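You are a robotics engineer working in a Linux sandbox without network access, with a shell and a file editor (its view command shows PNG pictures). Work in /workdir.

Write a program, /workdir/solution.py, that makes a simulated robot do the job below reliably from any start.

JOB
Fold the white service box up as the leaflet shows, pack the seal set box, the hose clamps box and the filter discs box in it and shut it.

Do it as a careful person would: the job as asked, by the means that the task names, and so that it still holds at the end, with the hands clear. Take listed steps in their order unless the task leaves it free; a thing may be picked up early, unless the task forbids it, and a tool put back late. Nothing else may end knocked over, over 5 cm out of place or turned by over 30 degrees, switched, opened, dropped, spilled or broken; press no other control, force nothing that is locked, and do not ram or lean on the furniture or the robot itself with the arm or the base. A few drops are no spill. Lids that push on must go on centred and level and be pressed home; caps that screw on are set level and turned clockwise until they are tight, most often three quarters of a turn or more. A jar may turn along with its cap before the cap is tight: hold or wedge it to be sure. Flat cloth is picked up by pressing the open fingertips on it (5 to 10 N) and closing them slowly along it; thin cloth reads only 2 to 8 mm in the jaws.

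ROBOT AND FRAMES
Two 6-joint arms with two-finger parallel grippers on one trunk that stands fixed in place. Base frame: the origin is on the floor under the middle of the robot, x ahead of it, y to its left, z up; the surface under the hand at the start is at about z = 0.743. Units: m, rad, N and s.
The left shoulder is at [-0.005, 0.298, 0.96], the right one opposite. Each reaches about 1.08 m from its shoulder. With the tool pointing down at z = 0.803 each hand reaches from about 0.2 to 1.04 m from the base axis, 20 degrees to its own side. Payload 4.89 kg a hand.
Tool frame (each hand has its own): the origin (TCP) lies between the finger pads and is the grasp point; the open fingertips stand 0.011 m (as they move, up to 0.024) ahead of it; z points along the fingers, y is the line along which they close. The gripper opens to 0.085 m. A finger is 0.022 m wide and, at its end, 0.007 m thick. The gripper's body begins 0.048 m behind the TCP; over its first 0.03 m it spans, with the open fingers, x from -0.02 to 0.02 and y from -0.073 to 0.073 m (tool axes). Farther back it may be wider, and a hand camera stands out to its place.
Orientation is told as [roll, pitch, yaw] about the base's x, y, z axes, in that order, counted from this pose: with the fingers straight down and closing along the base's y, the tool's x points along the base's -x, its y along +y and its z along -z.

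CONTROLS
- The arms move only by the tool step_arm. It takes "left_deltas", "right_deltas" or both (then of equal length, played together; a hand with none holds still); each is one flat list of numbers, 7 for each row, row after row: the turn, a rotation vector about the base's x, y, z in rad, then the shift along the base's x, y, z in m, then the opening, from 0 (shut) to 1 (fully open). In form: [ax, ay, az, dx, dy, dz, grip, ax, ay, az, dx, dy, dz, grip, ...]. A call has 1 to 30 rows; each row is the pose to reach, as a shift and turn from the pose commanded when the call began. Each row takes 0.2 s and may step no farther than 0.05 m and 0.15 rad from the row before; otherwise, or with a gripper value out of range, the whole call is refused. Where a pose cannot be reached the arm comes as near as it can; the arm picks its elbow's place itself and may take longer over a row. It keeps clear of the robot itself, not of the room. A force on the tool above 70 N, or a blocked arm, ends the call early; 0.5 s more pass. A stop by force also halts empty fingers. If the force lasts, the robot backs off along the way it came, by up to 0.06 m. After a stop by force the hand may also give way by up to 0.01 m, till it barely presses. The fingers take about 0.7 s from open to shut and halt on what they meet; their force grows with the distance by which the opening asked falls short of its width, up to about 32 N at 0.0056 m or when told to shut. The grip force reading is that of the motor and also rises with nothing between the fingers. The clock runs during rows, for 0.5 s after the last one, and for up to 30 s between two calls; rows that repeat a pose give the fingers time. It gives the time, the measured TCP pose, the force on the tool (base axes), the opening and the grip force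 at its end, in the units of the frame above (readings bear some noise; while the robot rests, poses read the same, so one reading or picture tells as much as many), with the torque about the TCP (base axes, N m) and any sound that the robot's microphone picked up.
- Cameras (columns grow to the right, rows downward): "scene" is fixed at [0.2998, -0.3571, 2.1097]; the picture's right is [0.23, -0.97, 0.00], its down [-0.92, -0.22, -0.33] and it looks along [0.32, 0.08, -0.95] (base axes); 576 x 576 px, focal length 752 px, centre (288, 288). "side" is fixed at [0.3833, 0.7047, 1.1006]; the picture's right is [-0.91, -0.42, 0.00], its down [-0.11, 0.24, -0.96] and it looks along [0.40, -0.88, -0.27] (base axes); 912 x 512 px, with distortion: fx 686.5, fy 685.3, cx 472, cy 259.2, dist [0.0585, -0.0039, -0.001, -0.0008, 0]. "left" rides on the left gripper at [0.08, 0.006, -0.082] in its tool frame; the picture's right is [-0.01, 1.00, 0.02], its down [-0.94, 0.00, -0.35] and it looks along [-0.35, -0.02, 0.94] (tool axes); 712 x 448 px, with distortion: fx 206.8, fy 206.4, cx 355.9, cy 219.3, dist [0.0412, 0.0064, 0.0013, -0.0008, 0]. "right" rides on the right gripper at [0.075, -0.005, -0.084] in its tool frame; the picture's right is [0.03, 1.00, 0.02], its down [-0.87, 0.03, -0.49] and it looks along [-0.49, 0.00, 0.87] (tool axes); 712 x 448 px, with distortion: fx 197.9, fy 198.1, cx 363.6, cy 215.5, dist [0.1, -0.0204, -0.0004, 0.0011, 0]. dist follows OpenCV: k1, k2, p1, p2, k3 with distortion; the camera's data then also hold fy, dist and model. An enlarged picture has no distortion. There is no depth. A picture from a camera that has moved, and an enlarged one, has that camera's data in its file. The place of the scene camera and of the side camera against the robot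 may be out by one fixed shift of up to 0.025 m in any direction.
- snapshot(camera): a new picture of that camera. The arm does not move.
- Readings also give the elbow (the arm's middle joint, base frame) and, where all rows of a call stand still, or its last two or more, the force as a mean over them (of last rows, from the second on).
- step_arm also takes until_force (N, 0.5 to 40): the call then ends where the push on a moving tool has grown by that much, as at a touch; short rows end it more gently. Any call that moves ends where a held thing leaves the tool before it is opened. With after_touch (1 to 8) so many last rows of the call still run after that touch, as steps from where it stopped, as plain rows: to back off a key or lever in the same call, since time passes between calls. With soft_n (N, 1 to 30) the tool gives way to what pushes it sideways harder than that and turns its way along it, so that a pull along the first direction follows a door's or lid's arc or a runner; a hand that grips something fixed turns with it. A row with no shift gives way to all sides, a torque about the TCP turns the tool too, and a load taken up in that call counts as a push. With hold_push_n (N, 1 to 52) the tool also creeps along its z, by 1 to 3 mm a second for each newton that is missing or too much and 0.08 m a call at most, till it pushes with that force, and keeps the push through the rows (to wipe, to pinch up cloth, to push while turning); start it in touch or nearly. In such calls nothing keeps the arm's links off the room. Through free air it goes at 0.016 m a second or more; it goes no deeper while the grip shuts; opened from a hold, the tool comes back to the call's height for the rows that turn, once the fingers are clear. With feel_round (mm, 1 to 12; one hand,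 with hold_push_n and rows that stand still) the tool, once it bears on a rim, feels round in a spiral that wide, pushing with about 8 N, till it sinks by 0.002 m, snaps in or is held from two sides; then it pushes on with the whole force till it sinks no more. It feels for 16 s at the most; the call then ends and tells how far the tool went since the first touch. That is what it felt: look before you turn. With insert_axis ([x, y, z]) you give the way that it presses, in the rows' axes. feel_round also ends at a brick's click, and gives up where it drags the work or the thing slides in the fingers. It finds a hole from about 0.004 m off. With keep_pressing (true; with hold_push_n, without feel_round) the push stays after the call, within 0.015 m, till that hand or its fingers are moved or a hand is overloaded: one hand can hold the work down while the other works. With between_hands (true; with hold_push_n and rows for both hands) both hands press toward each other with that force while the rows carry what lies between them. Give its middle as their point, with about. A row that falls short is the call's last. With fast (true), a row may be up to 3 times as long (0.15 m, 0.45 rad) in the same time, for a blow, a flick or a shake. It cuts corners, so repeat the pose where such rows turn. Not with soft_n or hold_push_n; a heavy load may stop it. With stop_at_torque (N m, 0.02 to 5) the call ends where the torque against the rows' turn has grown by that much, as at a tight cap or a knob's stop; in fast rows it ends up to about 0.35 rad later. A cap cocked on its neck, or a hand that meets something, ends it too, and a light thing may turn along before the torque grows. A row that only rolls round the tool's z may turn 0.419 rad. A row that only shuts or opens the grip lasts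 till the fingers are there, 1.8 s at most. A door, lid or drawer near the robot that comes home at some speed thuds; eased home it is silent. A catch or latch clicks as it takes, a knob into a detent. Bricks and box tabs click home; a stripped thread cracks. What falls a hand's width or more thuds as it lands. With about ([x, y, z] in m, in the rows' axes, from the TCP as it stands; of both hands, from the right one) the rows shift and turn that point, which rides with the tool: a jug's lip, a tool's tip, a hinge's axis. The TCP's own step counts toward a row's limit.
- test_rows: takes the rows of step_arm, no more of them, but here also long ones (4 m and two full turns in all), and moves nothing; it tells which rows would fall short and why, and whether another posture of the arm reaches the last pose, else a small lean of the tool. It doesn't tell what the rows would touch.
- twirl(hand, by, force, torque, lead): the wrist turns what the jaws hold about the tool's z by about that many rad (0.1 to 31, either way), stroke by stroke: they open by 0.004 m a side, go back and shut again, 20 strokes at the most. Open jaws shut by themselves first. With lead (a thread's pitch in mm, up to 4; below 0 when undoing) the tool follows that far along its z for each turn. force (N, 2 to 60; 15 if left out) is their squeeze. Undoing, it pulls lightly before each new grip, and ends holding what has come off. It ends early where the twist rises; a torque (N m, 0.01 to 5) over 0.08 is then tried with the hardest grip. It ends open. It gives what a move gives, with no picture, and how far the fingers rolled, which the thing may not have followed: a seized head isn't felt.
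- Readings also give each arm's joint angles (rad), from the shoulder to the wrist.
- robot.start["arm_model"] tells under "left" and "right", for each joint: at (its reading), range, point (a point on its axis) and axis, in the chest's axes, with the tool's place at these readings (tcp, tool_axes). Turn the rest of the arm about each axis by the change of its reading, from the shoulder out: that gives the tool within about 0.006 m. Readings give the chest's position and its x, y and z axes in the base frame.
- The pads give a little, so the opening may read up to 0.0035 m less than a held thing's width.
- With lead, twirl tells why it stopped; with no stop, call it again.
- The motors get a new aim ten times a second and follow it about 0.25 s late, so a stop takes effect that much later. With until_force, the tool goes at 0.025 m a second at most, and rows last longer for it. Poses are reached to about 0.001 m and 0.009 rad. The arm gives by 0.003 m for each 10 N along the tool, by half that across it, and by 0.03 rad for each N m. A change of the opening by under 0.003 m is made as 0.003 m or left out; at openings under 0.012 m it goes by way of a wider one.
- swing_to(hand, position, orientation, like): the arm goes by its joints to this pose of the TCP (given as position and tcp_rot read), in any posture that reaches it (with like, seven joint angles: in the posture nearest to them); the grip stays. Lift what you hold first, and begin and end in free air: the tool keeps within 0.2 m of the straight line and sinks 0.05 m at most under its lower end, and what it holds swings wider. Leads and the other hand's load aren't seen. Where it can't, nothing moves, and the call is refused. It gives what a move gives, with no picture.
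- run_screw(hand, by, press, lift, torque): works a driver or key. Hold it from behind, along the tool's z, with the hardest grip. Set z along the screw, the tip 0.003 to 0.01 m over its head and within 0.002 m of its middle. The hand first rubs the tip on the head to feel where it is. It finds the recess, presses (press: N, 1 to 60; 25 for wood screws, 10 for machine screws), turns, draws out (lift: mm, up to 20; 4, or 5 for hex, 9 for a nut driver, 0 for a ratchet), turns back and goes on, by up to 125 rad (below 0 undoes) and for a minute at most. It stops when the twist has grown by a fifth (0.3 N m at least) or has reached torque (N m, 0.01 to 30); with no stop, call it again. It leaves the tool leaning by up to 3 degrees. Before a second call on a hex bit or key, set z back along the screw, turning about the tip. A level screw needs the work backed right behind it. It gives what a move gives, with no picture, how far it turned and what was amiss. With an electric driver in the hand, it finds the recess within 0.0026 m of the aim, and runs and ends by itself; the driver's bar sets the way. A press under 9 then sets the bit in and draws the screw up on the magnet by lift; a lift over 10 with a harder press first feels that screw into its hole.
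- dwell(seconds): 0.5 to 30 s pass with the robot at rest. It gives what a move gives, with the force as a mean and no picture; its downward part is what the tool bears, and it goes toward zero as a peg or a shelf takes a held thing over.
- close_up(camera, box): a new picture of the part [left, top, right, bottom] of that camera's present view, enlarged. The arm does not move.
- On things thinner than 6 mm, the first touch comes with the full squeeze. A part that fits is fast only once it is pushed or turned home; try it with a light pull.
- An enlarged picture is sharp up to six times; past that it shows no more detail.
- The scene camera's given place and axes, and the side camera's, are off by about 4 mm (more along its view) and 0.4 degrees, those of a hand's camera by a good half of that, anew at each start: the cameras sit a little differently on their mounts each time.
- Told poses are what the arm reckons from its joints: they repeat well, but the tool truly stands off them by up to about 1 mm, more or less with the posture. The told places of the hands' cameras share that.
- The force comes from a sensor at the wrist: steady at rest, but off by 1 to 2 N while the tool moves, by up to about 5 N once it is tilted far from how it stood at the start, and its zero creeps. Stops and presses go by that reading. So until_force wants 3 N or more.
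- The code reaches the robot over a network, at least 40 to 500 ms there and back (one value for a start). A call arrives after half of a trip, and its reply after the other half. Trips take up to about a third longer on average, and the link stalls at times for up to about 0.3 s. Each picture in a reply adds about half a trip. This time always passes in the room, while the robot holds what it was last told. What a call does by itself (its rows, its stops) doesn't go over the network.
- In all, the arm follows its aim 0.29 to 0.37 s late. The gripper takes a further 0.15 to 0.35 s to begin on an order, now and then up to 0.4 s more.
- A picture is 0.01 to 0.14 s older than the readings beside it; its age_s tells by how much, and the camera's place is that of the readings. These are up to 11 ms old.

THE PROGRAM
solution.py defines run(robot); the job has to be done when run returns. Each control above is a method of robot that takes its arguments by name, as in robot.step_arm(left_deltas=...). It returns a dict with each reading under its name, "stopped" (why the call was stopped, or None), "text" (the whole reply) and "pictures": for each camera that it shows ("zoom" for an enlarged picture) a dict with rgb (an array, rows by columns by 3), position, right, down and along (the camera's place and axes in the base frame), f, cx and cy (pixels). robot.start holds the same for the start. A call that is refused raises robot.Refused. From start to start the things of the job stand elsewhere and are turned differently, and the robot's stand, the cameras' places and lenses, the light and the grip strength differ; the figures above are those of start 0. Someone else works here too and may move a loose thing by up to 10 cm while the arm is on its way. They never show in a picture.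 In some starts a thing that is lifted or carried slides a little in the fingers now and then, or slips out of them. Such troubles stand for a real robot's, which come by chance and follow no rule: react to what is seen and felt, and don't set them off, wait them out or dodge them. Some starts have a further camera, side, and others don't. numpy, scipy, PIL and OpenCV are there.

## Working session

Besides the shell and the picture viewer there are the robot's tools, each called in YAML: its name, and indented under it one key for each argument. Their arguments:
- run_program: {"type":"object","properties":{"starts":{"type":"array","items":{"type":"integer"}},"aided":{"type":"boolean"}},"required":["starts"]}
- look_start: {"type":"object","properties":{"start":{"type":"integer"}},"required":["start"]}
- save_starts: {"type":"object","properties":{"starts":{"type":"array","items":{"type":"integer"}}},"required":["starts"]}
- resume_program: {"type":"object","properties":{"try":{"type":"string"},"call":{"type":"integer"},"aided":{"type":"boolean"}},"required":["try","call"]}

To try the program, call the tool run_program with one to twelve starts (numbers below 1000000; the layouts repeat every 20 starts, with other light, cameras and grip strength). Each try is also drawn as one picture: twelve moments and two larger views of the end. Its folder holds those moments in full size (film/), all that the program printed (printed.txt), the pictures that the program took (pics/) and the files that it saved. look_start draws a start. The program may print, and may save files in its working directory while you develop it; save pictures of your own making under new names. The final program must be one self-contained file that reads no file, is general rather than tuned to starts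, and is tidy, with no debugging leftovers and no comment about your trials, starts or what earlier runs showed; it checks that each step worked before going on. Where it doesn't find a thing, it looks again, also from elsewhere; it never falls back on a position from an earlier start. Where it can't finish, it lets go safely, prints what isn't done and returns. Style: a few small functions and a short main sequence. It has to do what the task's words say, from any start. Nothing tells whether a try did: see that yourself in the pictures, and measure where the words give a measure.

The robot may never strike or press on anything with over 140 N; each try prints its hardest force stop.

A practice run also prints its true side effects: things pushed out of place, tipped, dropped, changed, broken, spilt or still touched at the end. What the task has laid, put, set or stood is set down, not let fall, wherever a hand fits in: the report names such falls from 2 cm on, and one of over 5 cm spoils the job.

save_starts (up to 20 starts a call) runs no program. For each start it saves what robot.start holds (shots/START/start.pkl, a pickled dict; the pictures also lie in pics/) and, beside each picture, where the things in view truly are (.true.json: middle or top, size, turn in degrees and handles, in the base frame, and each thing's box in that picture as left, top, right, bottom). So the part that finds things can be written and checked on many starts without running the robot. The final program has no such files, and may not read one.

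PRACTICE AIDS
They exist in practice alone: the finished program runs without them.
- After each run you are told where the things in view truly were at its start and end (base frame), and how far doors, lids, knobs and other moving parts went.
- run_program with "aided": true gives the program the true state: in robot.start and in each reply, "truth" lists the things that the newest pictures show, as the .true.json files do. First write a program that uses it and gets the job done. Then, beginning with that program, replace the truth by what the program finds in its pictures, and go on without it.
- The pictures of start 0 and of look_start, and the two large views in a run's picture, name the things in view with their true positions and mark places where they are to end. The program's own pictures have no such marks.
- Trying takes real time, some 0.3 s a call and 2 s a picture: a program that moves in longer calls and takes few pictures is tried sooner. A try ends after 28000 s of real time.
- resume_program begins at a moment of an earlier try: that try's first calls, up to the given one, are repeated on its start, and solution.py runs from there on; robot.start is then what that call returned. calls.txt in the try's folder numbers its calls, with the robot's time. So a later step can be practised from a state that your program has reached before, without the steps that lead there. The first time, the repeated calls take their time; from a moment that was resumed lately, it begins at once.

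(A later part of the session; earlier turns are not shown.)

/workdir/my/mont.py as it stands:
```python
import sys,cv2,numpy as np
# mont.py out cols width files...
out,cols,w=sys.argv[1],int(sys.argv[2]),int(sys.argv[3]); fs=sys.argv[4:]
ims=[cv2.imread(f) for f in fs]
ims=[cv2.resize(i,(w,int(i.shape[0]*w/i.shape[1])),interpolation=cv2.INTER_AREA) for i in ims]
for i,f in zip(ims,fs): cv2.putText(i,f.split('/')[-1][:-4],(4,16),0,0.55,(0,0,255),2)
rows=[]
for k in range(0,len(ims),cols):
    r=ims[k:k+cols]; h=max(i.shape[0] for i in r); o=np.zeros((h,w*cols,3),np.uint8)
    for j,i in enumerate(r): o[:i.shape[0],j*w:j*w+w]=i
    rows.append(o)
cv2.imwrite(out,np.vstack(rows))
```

run_program:
  starts: [150,151,152,154,156,157,158,159,161,180]

```text
start 150: the program ran to its end; ended at 1184 s after 476 calls; force stops 0; side effects: none; picture: runs/111_start150/film.png
truly, at the start (base frame, m): white service box middle [0.613, -0.114, 0.74], turned -22.0 degrees; seal set box middle [0.791, -0.306, 0.747], turned -178.0 degrees; white service box inside top [0.614, -0.113, 0.741], turned -22.0 degrees; hose clamps box middle [0.858, -0.426, 0.747], turned -174.0 degrees; filter discs box middle [0.665, -0.498, 0.747], turned 36.0 degrees; white service box left back ear middle [0.538, 0.028, 0.74], turned to 0.0 degrees (shut 90.0, open 0.0); white service box back wall middle [0.655, -0.013, 0.74], turned to -0.0 degrees (shut 90.0, open 0.0); white service box left side middle [0.499, -0.067, 0.74], turned to -0.0 degrees (shut 90.0, open 0.0); white service box left lid wing middle [0.593, 0.129, 0.74], turned to 0.0 degrees (shut 90.0, open 0.0); white service box lid middle [0.695, 0.083, 0.74], turned to -0.0 degrees (shut 90.0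, open 0.0); white service box inner wall middle [0.544, -0.281, 0.74], turned to -0.0 degrees (shut 90.0, open 0.0); white service box left front ear middle [0.46, -0.162, 0.74], turned to -0.0 degrees (shut 90.0, open 0.0); white service box wall top middle [0.558, -0.248, 0.74], turned to -0.0 degrees (shut 90.0, open 0.0); white service box right back ear middle [0.767, -0.067, 0.74], turned to 0.0 degrees (shut 90.0, open 0.0); white service box front wall middle [0.572, -0.215, 0.74], turned to -0.0 degrees (shut 90.0, open 0.0); white service box lid flap middle [0.733, 0.174, 0.74], turned to -0.0 degrees (shut 90.0, open 0.0)
truly, at the end (base frame, m): white service box middle [0.593, 0.09, 0.74], turned 0.0 degrees; seal set box middle [0.545, 0.093, 0.75], turned -90.0 degrees; white service box inside top [0.593, 0.092, 0.741], turned 0.0 degrees; hose clamps box middle [0.621, 0.127, 0.75], turned 180.0 degrees; filter discs box middle [0.618, 0.066, 0.75], turned 89.0 degrees; white service box lid middle [0.593, 0.097, 0.802], turned to 94.0 degrees (shut 90.0, open 0.0); white service box back wall middle [0.594, 0.168, 0.773], turned to 88.2 degrees (shut 90.0, open 0.0); white service box left back ear middle [0.531, 0.164, 0.773], turned to 90.5 degrees (shut 90.0, open 0.0); white service box right back ear middle [0.656, 0.163, 0.773], turned to 90.4 degrees (shut 90.0, open 0.0); white service box left lid wing middle [0.508, 0.096, 0.777], turned to 93.8 degrees (shut 90.0, open 0.0); white service box right lid wing middle [0.678, 0.094, 0.777], turned to 94.3 degrees (shut 90.0, open 0.0); white service box wall top middle [0.592, 0.017, 0.805], turned to 91.1 degrees (shut 90.0, open 0.0); white service box left side middle [0.501, 0.091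, 0.773], turned to 89.7 degrees (shut 90.0, open 0.0); white service box right side middle [0.685, 0.09, 0.773], turned to 89.7 degrees (shut 90.0, open 0.0); white service box lid flap middle [0.592, 0.025, 0.771], turned to 85.9 degrees (shut 90.0, open 0.0); white service box inner wall middle [0.592, 0.021, 0.773], turned to 88.2 degrees (shut 90.0, open 0.0)
truly, parts that move: white service box left back ear turns from 90 (shut) to 0 (open) degrees: 0 at the start, -39.3 to 160.9 on the way, 90.5 at the end; white service box back wall turns from 90 (shut) to 0 (open) degrees: -0 at the start, -0 to 90.4 on the way, 88.2 at the end; white service box left side turns from 90 (shut) to 0 (open) degrees: -0 at the start, -0 to 149.8 on the way, 89.7 at the end; white service box left lid wing turns from 90 (shut) to 0 (open) degrees: 0 at the start, 0 to 160.1 on the way, 93.8 at the end; white service box lid turns from 90 (shut) to 0 (open) degrees: -0 at the start, -0 to 94 on the way, 94 at the end; white service box inner wall turns from 90 (shut) to 0 (open) degrees: -0 at the start, -0 to 109 on the way, 88.2 at the end; white service box left front ear turns from 90 (shut) to 0 (open) degrees: -0 at the start, -39.3 to 160.1 on the way, 89.6 at the end; white service box wall top turns from 90 (shut) to 0 (open) degrees: -0 at the start, -0 to 98 on the way, 91.1 at the end
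The box is folded, packed and shut.

start 151: the program ran to its end; ended at 1219 s after 445 calls; force stops 0; side effects: none; picture: runs/111_start151/film.png
truly, at the start (base frame, m): white service box middle [0.691, 0.121, 0.745], turned -8.0 degrees; seal set box middle [0.711, -0.23, 0.753], turned -87.0 degrees; white service box inside top [0.691, 0.123, 0.746], turned -8.0 degrees; hose clamps box middle [0.804, -0.129, 0.753], turned -159.0 degrees; filter discs box middle [0.864, -0.046, 0.752], turned 101.0 degrees; white service box left side middle [0.568, 0.139, 0.745], turned to -0.0 degrees (shut 90.0, open 0.0); white service box left back ear middle [0.583, 0.241, 0.745], turned to 0.0 degrees (shut 90.0, open 0.0); white service box left front ear middle [0.553, 0.038, 0.745], turned to -0.0 degrees (shut 90.0, open 0.0); white service box back wall middle [0.706, 0.229, 0.745], turned to -0.0 degrees (shut 90.0, open 0.0); white service box left lid wing middle [0.612, 0.352, 0.745], turned to 0.0 degrees (shut 90.0, open 0.0); white service box front wall middle [0.675, 0.013, 0.745], turned to -0.0 degrees (shut 90.0, open 0.0); white service box lid middle [0.721, 0.332, 0.745], turned to -0.0 degrees (shut 90.0, open 0.0); white service box wall top middle [0.669, -0.022, 0.745], turned to -0.0 degrees (shut 90.0, open 0.0); white service box right side middle [0.813, 0.103, 0.745], turned to -0.0 degrees (shut 90.0, open 0.0); white service box inner wall middle [0.664, -0.057, 0.745], turned to -0.0 degrees (shut 90.0, open 0.0); white service box right back ear middle [0.828, 0.205, 0.745], turned to 0.0 degrees (shut 90.0, open 0.0)
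truly, at the end (base frame, m): white service box middle [0.583, 0.111, 0.745], turned 10.0 degrees; seal set box middle [0.536, 0.104, 0.756], turned 101.0 degrees; white service box inside top [0.582, 0.112, 0.746], turned 10.0 degrees; hose clamps box middle [0.604, 0.15, 0.756], turned -169.0 degrees; filter discs box middle [0.612, 0.092, 0.755], turned -79.0 degrees; white service box lid middle [0.581, 0.117, 0.807], turned to 93.7 degrees (shut 90.0, open 0.0); white service box back wall middle [0.569, 0.187, 0.777], turned to 88.3 degrees (shut 90.0, open 0.0); white service box left back ear middle [0.509, 0.171, 0.777], turned to 91.4 degrees (shut 90.0, open 0.0); white service box right back ear middle [0.631, 0.194, 0.777], turned to 90.1 degrees (shut 90.0, open 0.0); white service box wall top middle [0.596, 0.038, 0.81], turned to 90.9 degrees (shut 90.0, open 0.0); white service box left lid wing middle [0.498, 0.1, 0.783], turned to 95.0 degrees (shut 90.0, open 0.0); white service box right lid wing middle [0.665, 0.13, 0.783], turned to 95.4 degrees (shut 90.0, open 0.0); white service box left side middle [0.492, 0.094, 0.777], turned to 89.7 degrees (shut 90.0, open 0.0); white service box right side middle [0.673, 0.127, 0.777], turned to 89.6 degrees (shut 90.0, open 0.0); white service box lid flap middle [0.594, 0.046, 0.777], turned to 86.3 degrees (shut 90.0, open 0.0); white service box front wall middle [0.596, 0.035, 0.777], turned to 89.6 degrees (shut 90.0, open 0.0)
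truly, parts that move: white service box left side turns from 90 (shut) to 0 (open) degrees: -0 at the start, -0 to 150.5 on the way, 89.7 at the end; white service box left back ear turns from 90 (shut) to 0 (open) degrees: 0 at the start, -41.9 to 158.8 on the way, 91.4 at the end; white service box left front ear turns from 90 (shut) to 0 (open) degrees: -0 at the start, -42 to 160.5 on the way, 89.6 at the end; white service box back wall turns from 90 (shut) to 0 (open) degrees: -0 at the start, -0 to 90.5 on the way, 88.3 at the end; white service box left lid wing turns from 90 (shut) to 0 (open) degrees: 0 at the start, 0 to 161.5 on the way, 95 at the end; white service box front wall turns from 90 (shut) to 0 (open) degrees: -0 at the start, -0 to 90.5 on the way, 89.6 at the end; white service box lid turns from 90 (shut) to 0 (open) degrees: -0 at the start, -0.5 to 93.7 on the way, 93.7 at the end; white service box wall top turns from 90 (shut) to 0 (open) degrees: -0 at the start, -0 to 97 on the way, 90.9 at the end
The box is folded, packed and shut.

start 152: the program ran to its end; ended at 1298 s after 506 calls; force stops 0; side effects: none; picture: runs/111_start152/film.png
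truly, at the start (base frame, m): white service box middle [0.664, -0.08, 0.745], turned -16.0 degrees; seal set box middle [0.45, -0.34, 0.753], turned 116.0 degrees; white service box inside top [0.665, -0.079, 0.747], turned -16.0 degrees; hose clamps box middle [0.65, -0.386, 0.753], turned -88.0 degrees; filter discs box middle [0.537, -0.382, 0.753], turned -112.0 degrees; white service box left back ear middle [0.572, 0.052, 0.745], turned to 0.0 degrees (shut 90.0, open 0.0); white service box left lid wing middle [0.615, 0.158, 0.745], turned to 0.0 degrees (shut 90.0, open 0.0); white service box left side middle [0.545, -0.047, 0.745], turned to -0.0 degrees (shut 90.0, open 0.0); white service box back wall middle [0.694, 0.025, 0.745], turned to -0.0 degrees (shut 90.0, open 0.0); white service box lid middle [0.721, 0.125, 0.745], turned to -0.0 degrees (shut 90.0, open 0.0); white service box left front ear middle [0.517, -0.146, 0.745], turned to -0.0 degrees (shut 90.0, open 0.0); white service box lid flap middle [0.748, 0.221, 0.745], turned to -0.0 degrees (shut 90.0, open 0.0); white service box right back ear middle [0.811, -0.015, 0.745], turned to 0.0 degrees (shut 90.0, open 0.0); white service box right lid wing middle [0.83, 0.099, 0.745], turned to 0.0 degrees (shut 90.0, open 0.0); white service box front wall middle [0.635, -0.186, 0.745], turned to -0.0 degrees (shut 90.0, open 0.0); white service box right side middle [0.784, -0.114, 0.745], turned to -0.0 degrees (shut 90.0, open 0.0)
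truly, at the end (base frame, m): white service box middle [0.571, 0.113, 0.745], turned -8.0 degrees; seal set box middle [0.52, 0.122, 0.756], turned -97.0 degrees; white service box inside top [0.572, 0.114, 0.747], turned -8.0 degrees; hose clamps box middle [0.604, 0.143, 0.756], turned -8.0 degrees; filter discs box middle [0.593, 0.085, 0.756], turned 82.0 degrees; white service box lid middle [0.572, 0.12, 0.808], turned to 93.4 degrees (shut 90.0, open 0.0); white service box back wall middle [0.582, 0.19, 0.778], turned to 88.2 degrees (shut 90.0, open 0.0); white service box right back ear middle [0.643, 0.176, 0.778], turned to 90.8 degrees (shut 90.0, open 0.0); white service box left back ear middle [0.52, 0.193, 0.778], turned to 90.8 degrees (shut 90.0, open 0.0); white service box wall top middle [0.561, 0.04, 0.81], turned to 89.4 degrees (shut 90.0, open 0.0); white service box right lid wing middle [0.656, 0.105, 0.784], turned to 95.1 degrees (shut 90.0, open 0.0); white service box left lid wing middle [0.488, 0.128, 0.784], turned to 95.6 degrees (shut 90.0, open 0.0); white service box right side middle [0.662, 0.1, 0.778], turned to 89.6 degrees (shut 90.0, open 0.0); white service box left side middle [0.481, 0.125, 0.778], turned to 89.6 degrees (shut 90.0, open 0.0); white service box front wall middle [0.561, 0.037, 0.778], turned to 89.6 degrees (shut 90.0, open 0.0); white service box lid flap middle [0.563, 0.048, 0.778], turned to 86.6 degrees (shut 90.0, open 0.0)
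truly, parts that move: white service box left back ear turns from 90 (shut) to 0 (open) degrees: 0 at the start, -41.8 to 159.9 on the way, 90.8 at the end; white service box left lid wing turns from 90 (shut) to 0 (open) degrees: 0 at the start, 0 to 162.6 on the way, 95.6 at the end; white service box left side turns from 90 (shut) to 0 (open) degrees: -0 at the start, -0 to 150.4 on the way, 89.6 at the end; white service box back wall turns from 90 (shut) to 0 (open) degrees: -0 at the start, -0 to 90.5 on the way, 88.2 at the end; white service box lid turns from 90 (shut) to 0 (open) degrees: -0 at the start, -0.6 to 93.4 on the way, 93.4 at the end; white service box left front ear turns from 90 (shut) to 0 (open) degrees: -0 at the start, -41.8 to 159 on the way, 89.6 at the end; white service box lid flap turns from 90 (shut) to 0 (open) degrees: -0 at the start, -0 to 115.1 on the way, 86.6 at the end; white service box right back ear turns from 90 (shut) to 0 (open) degrees: 0 at the start, -32.1 to 160.7 on the way, 90.8 at the end
The box is folded, packed and shut.

start 154: the program ran to its end; ended at 1124 s after 433 calls; force stops 0; side effects: none; picture: runs/111_start154/film.png
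truly, at the start (base frame, m): white service box middle [0.535, -0.126, 0.734], turned -49.0 degrees; seal set box middle [0.464, -0.554, 0.741], turned 135.0 degrees; white service box inside top [0.536, -0.125, 0.736], turned -49.0 degrees; hose clamps box middle [0.586, -0.416, 0.742], turned 122.0 degrees; filter discs box middle [0.407, -0.386, 0.741], turned 147.0 degrees; white service box back wall middle [0.617, -0.054, 0.734], turned to -0.0 degrees (shut 90.0, open 0.0); white service box left back ear middle [0.53, 0.035, 0.734], turned to 0.0 degrees (shut 90.0, open 0.0); white service box left side middle [0.453, -0.033, 0.734], turned to -0.0 degrees (shut 90.0, open 0.0); white service box lid middle [0.695, 0.015, 0.734], turned to -0.0 degrees (shut 90.0, open 0.0); white service box left lid wing middle [0.624, 0.101, 0.734], turned to 0.0 degrees (shut 90.0, open 0.0); white service box right back ear middle [0.694, -0.152, 0.734], turned to 0.0 degrees (shut 90.0, open 0.0); white service box left front ear middle [0.376, -0.1, 0.734], turned to -0.0 degrees (shut 90.0, open 0.0); white service box right side middle [0.617, -0.219, 0.734], turned to -0.0 degrees (shut 90.0, open 0.0); white service box front wall middle [0.453, -0.198, 0.734], turned to -0.0 degrees (shut 90.0, open 0.0); white service box right lid wing middle [0.771, -0.067, 0.734], turned to 0.0 degrees (shut 90.0, open 0.0); white service box wall top middle [0.426, -0.222, 0.734], turned to -0.0 degrees (shut 90.0, open 0.0)
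truly, at the end (base frame, m): white service box middle [0.503, -0.063, 0.734], turned -17.0 degrees; seal set box middle [0.458, -0.05, 0.744], turned -106.0 degrees; white service box inside top [0.504, -0.062, 0.736], turned -17.0 degrees; hose clamps box middle [0.536, -0.039, 0.745], turned -18.0 degrees; filter discs box middle [0.52, -0.096, 0.744], turned -17.0 degrees; white service box lid middle [0.505, -0.057, 0.796], turned to 93.9 degrees (shut 90.0, open 0.0); white service box back wall middle [0.526, 0.011, 0.767], turned to 88.3 degrees (shut 90.0, open 0.0); white service box left back ear middle [0.465, 0.024, 0.767], turned to 91.1 degrees (shut 90.0, open 0.0); white service box right back ear middle [0.584, -0.012, 0.767], turned to 91.0 degrees (shut 90.0, open 0.0); white service box left lid wing middle [0.424, -0.034, 0.772], turned to 95.1 degrees (shut 90.0, open 0.0); white service box right lid wing middle [0.586, -0.084, 0.772], turned to 94.9 degrees (shut 90.0, open 0.0); white service box wall top middle [0.482, -0.134, 0.799], turned to 91.7 degrees (shut 90.0, open 0.0); white service box left side middle [0.416, -0.037, 0.767], turned to 90.0 degrees (shut 90.0, open 0.0); white service box right side middle [0.591, -0.09, 0.767], turned to 89.9 degrees (shut 90.0, open 0.0); white service box lid flap middle [0.484, -0.126, 0.766], turned to 86.0 degrees (shut 90.0, open 0.0); white service box inner wall middle [0.483, -0.13, 0.767], turned to 87.6 degrees (shut 90.0, open 0.0)
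truly, parts that move: white service box back wall turns from 90 (shut) to 0 (open) degrees: -0 at the start, -0 to 90.4 on the way, 88.3 at the end; white service box left back ear turns from 90 (shut) to 0 (open) degrees: 0 at the start, -47.5 to 160.2 on the way, 91.1 at the end; white service box left side turns from 90 (shut) to 0 (open) degrees: -0 at the start, -0 to 151.9 on the way, 90 at the end; white service box lid turns from 90 (shut) to 0 (open) degrees: -0 at the start, -0 to 93.9 on the way, 93.9 at the end; white service box left lid wing turns from 90 (shut) to 0 (open) degrees: 0 at the start, 0 to 162.1 on the way, 95.1 at the end; white service box right back ear turns from 90 (shut) to 0 (open) degrees: 0 at the start, -37.4 to 159.8 on the way, 91 at the end; white service box left front ear turns from 90 (shut) to 0 (open) degrees: -0 at the start, -47.5 to 159.9 on the way, 89.6 at the end; white service box right side turns from 90 (shut) to 0 (open) degrees: -0 at the start, -0 to 149.4 on the way, 89.9 at the end
The box is folded, packed and shut.

start 156: the program ran to its end; ended at 1215 s after 471 calls; force stops 0; side effects: none; picture: runs/111_start156/film.png
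truly, at the start (base frame, m): white service box middle [0.553, 0.05, 0.75], turned 5.0 degrees; seal set box middle [0.832, -0.101, 0.756], turned 94.0 degrees; white service box inside top [0.553, 0.051, 0.751], turned 5.0 degrees; hose clamps box middle [0.688, -0.184, 0.757], turned 161.0 degrees; filter discs box middle [0.582, -0.233, 0.757], turned 113.0 degrees; white service box back wall middle [0.543, 0.158, 0.75], turned to -0.0 degrees (shut 90.0, open 0.0); white service box lid middle [0.533, 0.262, 0.75], turned to -0.0 degrees (shut 90.0, open 0.0); white service box inner wall middle [0.569, -0.13, 0.75], turned to -0.0 degrees (shut 90.0, open 0.0); white service box left back ear middle [0.42, 0.14, 0.75], turned to 0.0 degrees (shut 90.0, open 0.0); white service box right back ear middle [0.667, 0.163, 0.75], turned to 0.0 degrees (shut 90.0, open 0.0); white service box left lid wing middle [0.422, 0.255, 0.75], turned to 0.0 degrees (shut 90.0, open 0.0); white service box right lid wing middle [0.644, 0.276, 0.75], turned to 0.0 degrees (shut 90.0, open 0.0); white service box wall top middle [0.566, -0.095, 0.75], turned to -0.0 degrees (shut 90.0, open 0.0); white service box left side middle [0.429, 0.038, 0.75], turned to -0.0 degrees (shut 90.0, open 0.0); white service box left front ear middle [0.439, -0.064, 0.75], turned to -0.0 degrees (shut 90.0, open 0.0); white service box right side middle [0.676, 0.061, 0.75], turned to -0.0 degrees (shut 90.0, open 0.0)
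truly, at the end (base frame, m): white service box middle [0.596, 0.128, 0.75], turned 12.0 degrees; seal set box middle [0.544, 0.12, 0.759], turned -77.0 degrees; white service box inside top [0.596, 0.129, 0.751], turned 12.0 degrees; hose clamps box middle [0.616, 0.168, 0.76], turned -167.0 degrees; filter discs box middle [0.627, 0.11, 0.76], turned -77.0 degrees; white service box lid middle [0.595, 0.134, 0.812], turned to 93.8 degrees (shut 90.0, open 0.0); white service box back wall middle [0.58, 0.204, 0.782], turned to 88.2 degrees (shut 90.0, open 0.0); white service box left back ear middle [0.52, 0.186, 0.782], turned to 89.8 degrees (shut 90.0, open 0.0); white service box right back ear middle [0.641, 0.212, 0.782], turned to 89.8 degrees (shut 90.0, open 0.0); white service box wall top middle [0.612, 0.056, 0.815], turned to 90.4 degrees (shut 90.0, open 0.0); white service box left lid wing middle [0.512, 0.114, 0.788], turned to 93.8 degrees (shut 90.0, open 0.0); white service box right lid wing middle [0.679, 0.15, 0.788], turned to 93.7 degrees (shut 90.0, open 0.0); white service box left side middle [0.507, 0.108, 0.782], turned to 89.7 degrees (shut 90.0, open 0.0); white service box right side middle [0.686, 0.147, 0.782], turned to 89.6 degrees (shut 90.0, open 0.0); white service box front wall middle [0.612, 0.053, 0.782], turned to 89.6 degrees (shut 90.0, open 0.0); white service box lid flap middle [0.61, 0.064, 0.782], turned to 86.2 degrees (shut 90.0, open 0.0)
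truly, parts that move: white service box back wall turns from 90 (shut) to 0 (open) degrees: -0 at the start, -0 to 90.4 on the way, 88.2 at the end; white service box lid turns from 90 (shut) to 0 (open) degrees: -0 at the start, -0.5 to 93.8 on the way, 93.8 at the end; white service box inner wall turns from 90 (shut) to 0 (open) degrees: -0 at the start, -0 to 109.9 on the way, 88.9 at the end; white service box left back ear turns from 90 (shut) to 0 (open) degrees: 0 at the start, -38 to 159.1 on the way, 89.8 at the end; white service box right back ear turns from 90 (shut) to 0 (open) degrees: 0 at the start, -32 to 159.6 on the way, 89.8 at the end; white service box left lid wing turns from 90 (shut) to 0 (open) degrees: 0 at the start, 0 to 159.9 on the way, 93.8 at the end; white service box right lid wing turns from 90 (shut) to 0 (open) degrees: 0 at the start, 0 to 159.7 on the way, 93.7 at the end; white service box wall top turns from 90 (shut) to 0 (open) degrees: -0 at the start, -0 to 97.1 on the way, 90.4 at the end
The box is folded, packed and shut.

start 157: the program ran to its end; ended at 1233 s after 462 calls; force stops 0; side effects: none; picture: runs/111_start157/film.png
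truly, at the start (base frame, m): white service box middle [0.657, -0.004, 0.734], turned 32.0 degrees; seal set box middle [0.879, -0.248, 0.742], turned -95.0 degrees; white service box inside top [0.656, -0.003, 0.735], turned 32.0 degrees; hose clamps box middle [0.59, -0.242, 0.742], turned -106.0 degrees; filter discs box middle [0.809, -0.328, 0.741], turned -71.0 degrees; white service box back wall middle [0.599, 0.089, 0.734], turned to -0.0 degrees (shut 90.0, open 0.0); white service box right back ear middle [0.709, 0.148, 0.734], turned to 0.0 degrees (shut 90.0, open 0.0); white service box lid middle [0.545, 0.178, 0.734], turned to -0.0 degrees (shut 90.0, open 0.0); white service box right lid wing middle [0.638, 0.239, 0.734], turned to 0.0 degrees (shut 90.0, open 0.0); white service box right side middle [0.762, 0.061, 0.734], turned to -0.0 degrees (shut 90.0, open 0.0); white service box left back ear middle [0.497, 0.019, 0.734], turned to 0.0 degrees (shut 90.0, open 0.0); white service box left lid wing middle [0.448, 0.122, 0.734], turned to 0.0 degrees (shut 90.0, open 0.0); white service box left side middle [0.551, -0.069, 0.734], turned to -0.0 degrees (shut 90.0, open 0.0); white service box lid flap middle [0.493, 0.262, 0.734], turned to -0.0 degrees (shut 90.0, open 0.0); white service box right front ear middle [0.816, -0.027, 0.734], turned to -0.0 degrees (shut 90.0, open 0.0); white service box front wall middle [0.714, -0.097, 0.734], turned to -0.0 degrees (shut 90.0, open 0.0)
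truly, at the end (base frame, m): white service box middle [0.608, 0.095, 0.734], turned 6.0 degrees; seal set box middle [0.56, 0.091, 0.745], turned 97.0 degrees; white service box inside top [0.608, 0.097, 0.735], turned 6.0 degrees; hose clamps box middle [0.632, 0.134, 0.745], turned 6.0 degrees; filter discs box middle [0.638, 0.072, 0.744], turned 96.0 degrees; white service box lid middle [0.608, 0.102, 0.796], turned to 94.1 degrees (shut 90.0, open 0.0); white service box back wall middle [0.6, 0.173, 0.767], turned to 88.4 degrees (shut 90.0, open 0.0); white service box left back ear middle [0.539, 0.161, 0.766], turned to 92.4 degrees (shut 90.0, open 0.0); white service box right back ear middle [0.663, 0.174, 0.766], turned to 92.3 degrees (shut 90.0, open 0.0); white service box left lid wing middle [0.523, 0.091, 0.771], turned to 94.7 degrees (shut 90.0, open 0.0); white service box right lid wing middle [0.692, 0.109, 0.771], turned to 94.8 degrees (shut 90.0, open 0.0); white service box wall top middle [0.616, 0.022, 0.799], turned to 91.1 degrees (shut 90.0, open 0.0); white service box left side middle [0.517, 0.086, 0.767], turned to 90.0 degrees (shut 90.0, open 0.0); white service box right side middle [0.699, 0.105, 0.767], turned to 89.9 degrees (shut 90.0, open 0.0); white service box lid flap middle [0.615, 0.031, 0.765], turned to 85.8 degrees (shut 90.0, open 0.0); white service box inner wall middle [0.616, 0.026, 0.767], turned to 88.3 degrees (shut 90.0, open 0.0)
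truly, parts that move: white service box back wall turns from 90 (shut) to 0 (open) degrees: -0 at the start, -0 to 90.5 on the way, 88.4 at the end; white service box right back ear turns from 90 (shut) to 0 (open) degrees: 0 at the start, -38.3 to 160.6 on the way, 92.3 at the end; white service box lid turns from 90 (shut) to 0 (open) degrees: -0 at the start, -0.6 to 94.1 on the way, 94.1 at the end; white service box right lid wing turns from 90 (shut) to 0 (open) degrees: 0 at the start, 0 to 161.2 on the way, 94.8 at the end; white service box right side turns from 90 (shut) to 0 (open) degrees: -0 at the start, -0 to 149.6 on the way, 89.9 at the end; white service box left back ear turns from 90 (shut) to 0 (open) degrees: 0 at the start, -47.2 to 160.4 on the way, 92.4 at the end; white service box left lid wing turns from 90 (shut) to 0 (open) degrees: 0 at the start, 0 to 161.5 on the way, 94.7 at the end; white service box left side turns from 90 (shut) to 0 (open) degrees: -0 at the start, -0 to 151.9 on the way, 90 at the end
The box is folded, packed and shut.

start 158: the program ran to its end; ended at 1232 s after 522 calls; force stops 0; side effects: none; picture: runs/111_start158/film.png
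truly, at the start (base frame, m): white service box middle [0.666, -0.093, 0.742], turned 21.0 degrees; seal set box middle [0.548, -0.517, 0.75], turned -119.0 degrees; white service box inside top [0.666, -0.091, 0.744], turned 21.0 degrees; hose clamps box middle [0.516, -0.298, 0.75], turned -124.0 degrees; filter discs box middle [0.642, -0.378, 0.75], turned 89.0 degrees; white service box left back ear middle [0.514, -0.04, 0.742], turned to 0.0 degrees (shut 90.0, open 0.0); white service box left side middle [0.55, -0.137, 0.742], turned to 0.0 degrees (shut 90.0, open 0.0); white service box left lid wing middle [0.485, 0.071, 0.742], turned to 0.0 degrees (shut 90.0, open 0.0); white service box back wall middle [0.628, 0.01, 0.742], turned to -0.0 degrees (shut 90.0, open 0.0); white service box lid middle [0.591, 0.107, 0.742], turned to -0.0 degrees (shut 90.0, open 0.0); white service box left front ear middle [0.587, -0.233, 0.742], turned to -0.0 degrees (shut 90.0, open 0.0); white service box lid flap middle [0.556, 0.2, 0.742], turned to -0.0 degrees (shut 90.0, open 0.0); white service box front wall middle [0.705, -0.195, 0.742], turned to -0.0 degrees (shut 90.0, open 0.0); white service box right back ear middle [0.746, 0.047, 0.742], turned to 0.0 degrees (shut 90.0, open 0.0); white service box right lid wing middle [0.694, 0.15, 0.742], turned to 0.0 degrees (shut 90.0, open 0.0); white service box wall top middle [0.718, -0.228, 0.742], turned to -0.0 degrees (shut 90.0, open 0.0)
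truly, at the end (base frame, m): white service box middle [0.634, 0.025, 0.742], turned -10.0 degrees; seal set box middle [0.585, 0.034, 0.753], turned 80.0 degrees; white service box inside top [0.635, 0.027, 0.744], turned -10.0 degrees; hose clamps box middle [0.667, 0.052, 0.753], turned -11.0 degrees; filter discs box middle [0.653, -0.004, 0.753], turned 169.0 degrees; white service box lid middle [0.635, 0.032, 0.805], turned to 93.7 degrees (shut 90.0, open 0.0); white service box back wall middle [0.648, 0.101, 0.775], turned to 88.2 degrees (shut 90.0, open 0.0); white service box left back ear middle [0.586, 0.107, 0.775], turned to 90.8 degrees (shut 90.0, open 0.0); white service box right back ear middle [0.708, 0.086, 0.775], turned to 90.7 degrees (shut 90.0, open 0.0); white service box left lid wing middle [0.551, 0.044, 0.78], turned to 93.6 degrees (shut 90.0, open 0.0); white service box right lid wing middle [0.719, 0.014, 0.78], turned to 94.6 degrees (shut 90.0, open 0.0); white service box wall top middle [0.621, -0.048, 0.807], turned to 91.8 degrees (shut 90.0, open 0.0); white service box left side middle [0.544, 0.041, 0.775], turned to 90.0 degrees (shut 90.0, open 0.0); white service box right side middle [0.725, 0.009, 0.775], turned to 89.7 degrees (shut 90.0, open 0.0); white service box lid flap middle [0.623, -0.039, 0.775], turned to 86.2 degrees (shut 90.0, open 0.0); white service box inner wall middle [0.622, -0.044, 0.775], turned to 87.6 degrees (shut 90.0, open 0.0)
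truly, parts that move: white service box left back ear turns from 90 (shut) to 0 (open) degrees: 0 at the start, -41.8 to 161.7 on the way, 90.8 at the end; white service box left side turns from 90 (shut) to 0 (open) degrees: 0 at the start, 0 to 150.4 on the way, 90 at the end; white service box left lid wing turns from 90 (shut) to 0 (open) degrees: 0 at the start, 0 to 159.8 on the way, 93.6 at the end; white service box back wall turns from 90 (shut) to 0 (open) degrees: -0 at the start, -0 to 90.4 on the way, 88.2 at the end; white service box lid turns from 90 (shut) to 0 (open) degrees: -0 at the start, -0 to 93.7 on the way, 93.7 at the end; white service box left front ear turns from 90 (shut) to 0 (open) degrees: -0 at the start, -41.8 to 160.1 on the way, 89.6 at the end; white service box lid flap turns from 90 (shut) to 0 (open) degrees: -0 at the start, -0 to 111.2 on the way, 86.2 at the end; white service box front wall turns from 90 (shut) to 0 (open) degrees: -0 at the start, -0 to 90.5 on the way, 89.6 at the end
The box is folded, packed and shut.

start 159: the program ran to its end; ended at 1187 s after 454 calls; force stops 0; side effects: none; picture: runs/111_start159/film.png
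truly, at the start (base frame, m): white service box middle [0.748, 0.003, 0.751], turned -11.0 degrees; seal set box middle [0.729, -0.309, 0.759], turned 50.0 degrees; white service box inside top [0.748, 0.005, 0.753], turned -11.0 degrees; hose clamps box middle [0.617, -0.395, 0.759], turned -98.0 degrees; filter discs box middle [0.885, -0.276, 0.758], turned 67.0 degrees; white service box left back ear middle [0.646, 0.128, 0.751], turned to 0.0 degrees (shut 90.0, open 0.0); white service box left side middle [0.626, 0.027, 0.751], turned to -0.0 degrees (shut 90.0, open 0.0); white service box inner wall middle [0.713, -0.174, 0.751], turned to -0.0 degrees (shut 90.0, open 0.0); white service box left lid wing middle [0.68, 0.237, 0.751], turned to 0.0 degrees (shut 90.0, open 0.0); white service box wall top middle [0.72, -0.139, 0.751], turned to -0.0 degrees (shut 90.0, open 0.0); white service box left front ear middle [0.606, -0.074, 0.751], turned to -0.0 degrees (shut 90.0, open 0.0); white service box back wall middle [0.769, 0.11, 0.751], turned to -0.0 degrees (shut 90.0, open 0.0); white service box lid middle [0.789, 0.213, 0.751], turned to -0.0 degrees (shut 90.0, open 0.0); white service box front wall middle [0.727, -0.104, 0.751], turned to -0.0 degrees (shut 90.0, open 0.0); white service box right front ear middle [0.85, -0.121, 0.751], turned to -0.0 degrees (shut 90.0, open 0.0)
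truly, at the end (base frame, m): white service box middle [0.69, 0.023, 0.751], turned -6.0 degrees; seal set box middle [0.643, 0.03, 0.762], turned -95.0 degrees; white service box inside top [0.69, 0.025, 0.753], turned -6.0 degrees; hose clamps box middle [0.722, 0.055, 0.762], turned -6.0 degrees; filter discs box middle [0.713, -0.004, 0.761], turned -96.0 degrees; white service box lid middle [0.69, 0.03, 0.813], turned to 94.4 degrees (shut 90.0, open 0.0); white service box back wall middle [0.698, 0.1, 0.784], turned to 88.2 degrees (shut 90.0, open 0.0); white service box right back ear middle [0.759, 0.089, 0.784], turned to 89.6 degrees (shut 90.0, open 0.0); white service box left back ear middle [0.636, 0.103, 0.783], turned to 89.5 degrees (shut 90.0, open 0.0); white service box wall top middle [0.682, -0.05, 0.816], turned to 90.3 degrees (shut 90.0, open 0.0); white service box right lid wing middle [0.776, 0.019, 0.788], turned to 92.7 degrees (shut 90.0, open 0.0); white service box left lid wing middle [0.605, 0.037, 0.788], turned to 93.5 degrees (shut 90.0, open 0.0); white service box right side middle [0.781, 0.013, 0.784], turned to 89.7 degrees (shut 90.0, open 0.0); white service box left side middle [0.599, 0.033, 0.784], turned to 90.3 degrees (shut 90.0, open 0.0); white service box lid flap middle [0.683, -0.042, 0.782], turned to 85.4 degrees (shut 90.0, open 0.0); white service box inner wall middle [0.682, -0.046, 0.784], turned to 89.1 degrees (shut 90.0, open 0.0)
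truly, parts that move: white service box left back ear turns from 90 (shut) to 0 (open) degrees: 0 at the start, -45.8 to 159.2 on the way, 89.5 at the end; white service box left side turns from 90 (shut) to 0 (open) degrees: -0 at the start, -0 to 151.5 on the way, 90.3 at the end; white service box inner wall turns from 90 (shut) to 0 (open) degrees: -0 at the start, -0 to 110 on the way, 89.1 at the end; white service box left lid wing turns from 90 (shut) to 0 (open) degrees: 0 at the start, 0 to 162 on the way, 93.5 at the end; white service box wall top turns from 90 (shut) to 0 (open) degrees: -0 at the start, -0 to 98 on the way, 90.3 at the end; white service box left front ear turns from 90 (shut) to 0 (open) degrees: -0 at the start, -45.9 to 160.1 on the way, 89.6 at the end; white service box back wall turns from 90 (shut) to 0 (open) degrees: -0 at the start, -0 to 90.4 on the way, 88.2 at the end; white service box lid turns from 90 (shut) to 0 (open) degrees: -0 at the start, -0 to 94.5 on the way, 94.4 at the end
The box is folded, packed and shut.

start 161: the program ran to its end; ended at 1096 s after 432 calls; force stops 0; side effects: none; picture: runs/111_start161/film.png
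truly, at the start (base frame, m): white service box middle [0.452, -0.092, 0.741], turned -25.0 degrees; seal set box middle [0.629, -0.43, 0.748], turned -105.0 degrees; white service box inside top [0.453, -0.091, 0.742], turned -25.0 degrees; hose clamps box middle [0.481, -0.509, 0.748], turned -125.0 degrees; filter discs box middle [0.547, -0.635, 0.749], turned 88.0 degrees; white service box right back ear middle [0.608, -0.052, 0.741], turned to 0.0 degrees (shut 90.0, open 0.0); white service box back wall middle [0.498, 0.007, 0.741], turned to -0.0 degrees (shut 90.0, open 0.0); white service box right lid wing middle [0.645, 0.056, 0.741], turned to 0.0 degrees (shut 90.0, open 0.0); white service box lid middle [0.543, 0.101, 0.741], turned to -0.0 degrees (shut 90.0, open 0.0); white service box right side middle [0.564, -0.145, 0.741], turned to -0.0 degrees (shut 90.0, open 0.0); white service box left back ear middle [0.384, 0.053, 0.741], turned to 0.0 degrees (shut 90.0, open 0.0); leaflet middle [0.818, 0.126, 0.872], turned -88.0 degrees; white service box left lid wing middle [0.443, 0.151, 0.741], turned to 0.0 degrees (shut 90.0, open 0.0); white service box lid flap middle [0.585, 0.19, 0.741], turned to -0.0 degrees (shut 90.0, open 0.0); white service box left side middle [0.34, -0.039, 0.741], turned to -0.0 degrees (shut 90.0, open 0.0); white service box inner wall middle [0.375, -0.256, 0.741], turned to -0.0 degrees (shut 90.0, open 0.0)
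truly, at the end (base frame, m): white service box middle [0.459, -0.084, 0.741], turned -6.0 degrees; seal set box middle [0.408, -0.074, 0.751], turned 85.0 degrees; white service box inside top [0.459, -0.083, 0.742], turned -6.0 degrees; hose clamps box middle [0.49, -0.05, 0.751], turned -6.0 degrees; filter discs box middle [0.482, -0.111, 0.752], turned -96.0 degrees; white service box lid middle [0.46, -0.077, 0.804], turned to 93.1 degrees (shut 90.0, open 0.0); white service box back wall middle [0.467, -0.007, 0.773], turned to 88.2 degrees (shut 90.0, open 0.0); white service box left back ear middle [0.405, -0.005, 0.773], turned to 90.1 degrees (shut 90.0, open 0.0); white service box right back ear middle [0.529, -0.018, 0.773], turned to 90.1 degrees (shut 90.0, open 0.0); white service box left lid wing middle [0.375, -0.072, 0.779], turned to 94.8 degrees (shut 90.0, open 0.0); white service box right lid wing middle [0.544, -0.089, 0.779], turned to 94.7 degrees (shut 90.0, open 0.0); white service box wall top middle [0.452, -0.157, 0.806], turned to 90.0 degrees (shut 90.0, open 0.0); white service box left side middle [0.368, -0.075, 0.773], turned to 89.5 degrees (shut 90.0, open 0.0); white service box right side middle [0.551, -0.094, 0.773], turned to 89.5 degrees (shut 90.0, open 0.0); white service box lid flap middle [0.453, -0.149, 0.774], turned to 86.8 degrees (shut 90.0, open 0.0); white service box inner wall middle [0.452, -0.154, 0.774], turned to 89.4 degrees (shut 90.0, open 0.0)
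truly, parts that move: white service box right back ear turns from 90 (shut) to 0 (open) degrees: 0 at the start, -36.1 to 159.2 on the way, 90.1 at the end; white service box back wall turns from 90 (shut) to 0 (open) degrees: -0 at the start, -0 to 90.4 on the way, 88.2 at the end; white service box right lid wing turns from 90 (shut) to 0 (open) degrees: 0 at the start, 0 to 161.5 on the way, 94.7 at the end; white service box lid turns from 90 (shut) to 0 (open) degrees: -0 at the start, -0 to 93.1 on the way, 93.1 at the end; white service box right side turns from 90 (shut) to 0 (open) degrees: -0 at the start, -0 to 149.1 on the way, 89.5 at the end; white service box left back ear turns from 90 (shut) to 0 (open) degrees: 0 at the start, -40.2 to 160.5 on the way, 90.1 at the end; white service box left lid wing turns from 90 (shut) to 0 (open) degrees: 0 at the start, 0 to 161.7 on the way, 94.8 at the end; white service box lid flap turns from 90 (shut) to 0 (open) degrees: -0 at the start, -0 to 112.1 on the way, 86.8 at the end
The box is folded, packed and shut.

start 180: the program ran to its end; ended at 1260 s after 531 calls; force stops 0; side effects: none; picture: runs/111_start180/film.png
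truly, at the start (base frame, m): white service box middle [0.679, -0.151, 0.745], turned -32.0 degrees; seal set box middle [0.77, -0.555, 0.752], turned -166.0 degrees; white service box inside top [0.68, -0.149, 0.746], turned -32.0 degrees; hose clamps box middle [0.725, -0.455, 0.753], turned 131.0 degrees; filter discs box middle [0.6, -0.465, 0.752], turned 48.0 degrees; white service box left back ear middle [0.627, 0.002, 0.745], turned to 0.0 degrees (shut 90.0, open 0.0); white service box left side middle [0.573, -0.086, 0.745], turned to -0.0 degrees (shut 90.0, open 0.0); white service box left lid wing middle [0.698, 0.092, 0.745], turned to 0.0 degrees (shut 90.0, open 0.0); white service box inner wall middle [0.584, -0.304, 0.745], turned to -0.0 degrees (shut 90.0, open 0.0); white service box back wall middle [0.736, -0.058, 0.745], turned to -0.0 degrees (shut 90.0, open 0.0); white service box left front ear middle [0.519, -0.173, 0.745], turned to -0.0 degrees (shut 90.0, open 0.0); white service box wall top middle [0.602, -0.274, 0.745], turned to -0.0 degrees (shut 90.0, open 0.0); white service box lid middle [0.791, 0.031, 0.745], turned to -0.0 degrees (shut 90.0, open 0.0); white service box front wall middle [0.621, -0.244, 0.745], turned to -0.0 degrees (shut 90.0, open 0.0); white service box lid flap middle [0.843, 0.115, 0.745], turned to -0.0 degrees (shut 90.0, open 0.0); white service box right front ear middle [0.73, -0.303, 0.745], turned to -0.0 degrees (shut 90.0, open 0.0)
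truly, at the end (base frame, m): white service box middle [0.689, 0.045, 0.745], turned -15.0 degrees; seal set box middle [0.641, 0.062, 0.755], turned -104.0 degrees; white service box inside top [0.69, 0.047, 0.746], turned -15.0 degrees; hose clamps box middle [0.725, 0.073, 0.756], turned 165.0 degrees; filter discs box middle [0.706, 0.015, 0.755], turned -105.0 degrees; white service box lid middle [0.691, 0.052, 0.808], turned to 93.7 degrees (shut 90.0, open 0.0); white service box back wall middle [0.709, 0.12, 0.778], turned to 88.2 degrees (shut 90.0, open 0.0); white service box right back ear middle [0.768, 0.1, 0.778], turned to 90.9 degrees (shut 90.0, open 0.0); white service box left back ear middle [0.648, 0.131, 0.778], turned to 90.9 degrees (shut 90.0, open 0.0); white service box wall top middle [0.67, -0.026, 0.81], turned to 91.2 degrees (shut 90.0, open 0.0); white service box right lid wing middle [0.772, 0.028, 0.783], turned to 94.3 degrees (shut 90.0, open 0.0); white service box left lid wing middle [0.608, 0.071, 0.783], turned to 94.5 degrees (shut 90.0, open 0.0); white service box right side middle [0.778, 0.022, 0.778], turned to 89.8 degrees (shut 90.0, open 0.0); white service box left side middle [0.601, 0.069, 0.778], turned to 90.0 degrees (shut 90.0, open 0.0); white service box lid flap middle [0.672, -0.018, 0.777], turned to 86.2 degrees (shut 90.0, open 0.0); white service box front wall middle [0.669, -0.029, 0.778], turned to 89.6 degrees (shut 90.0, open 0.0)
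truly, parts that move: white service box left back ear turns from 90 (shut) to 0 (open) degrees: 0 at the start, -39.2 to 160.9 on the way, 90.9 at the end; white service box left side turns from 90 (shut) to 0 (open) degrees: -0 at the start, -0 to 149.8 on the way, 90 at the end; white service box left lid wing turns from 90 (shut) to 0 (open) degrees: 0 at the start, 0 to 161.2 on the way, 94.5 at the end; white service box inner wall turns from 90 (shut) to 0 (open) degrees: -0 at the start, -0 to 109.6 on the way, 88.2 at the end; white service box back wall turns from 90 (shut) to 0 (open) degrees: -0 at the start, -0 to 90.5 on the way, 88.2 at the end; white service box left front ear turns from 90 (shut) to 0 (open) degrees: -0 at the start, -39.3 to 158.8 on the way, 89.6 at the end; white service box wall top turns from 90 (shut) to 0 (open) degrees: -0 at the start, -0 to 97 on the way, 91.2 at the end; white service box lid turns from 90 (shut) to 0 (open) degrees: -0 at the start, -0.5 to 93.7 on the way, 93.7 at the end
The box is folded, packed and shut.
```

```bash
cd /workdir && cmp solution.py keep/final_110.py && echo "solution.py unchanged" && for d in runs/110_* runs/111_*; do echo "$d: $(grep -v '^ *$' $d/printed.txt | tr '\n' '|' | cut -c1-200)"; done; grep -n -E "open\(|truth|imwrite|\.save\(|pickle" solution.py; python3 my/mont.py my/b.png 4 480 $(for d in runs/111_*; do ls $d/pics/*.png | tail -1; done) && python3 my/mont.py my/c.png 4 480 $(for d in runs/111_*; do ls $d/film/*.png | tail -1; done)
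```

```text
solution.py unchanged
runs/110_start142: The box is folded, packed and shut.|
runs/110_start143: The box is folded, packed and shut.|
runs/110_start144: The box is folded, packed and shut.|
runs/110_start145: The box is folded, packed and shut.|
runs/110_start146: The box is folded, packed and shut.|
runs/110_start147: The box is folded, packed and shut.|
runs/110_start148: The box is folded, packed and shut.|
runs/110_start149: The box is folded, packed and shut.|
runs/110_start155: The box is folded, packed and shut.|
runs/110_start173: The box is folded, packed and shut.|
runs/111_start150: The box is folded, packed and shut.|
runs/111_start151: The box is folded, packed and shut.|
runs/111_start152: The box is folded, packed and shut.|
runs/111_start154: The box is folded, packed and shut.|
runs/111_start156: The box is folded, packed and shut.|
runs/111_start157: The box is folded, packed and shut.|
runs/111_start158: The box is folded, packed and shut.|
runs/111_start159: The box is folded, packed and shut.|
runs/111_start161: The box is folded, packed and shut.|
runs/111_start180: The box is folded, packed and shut.|
```

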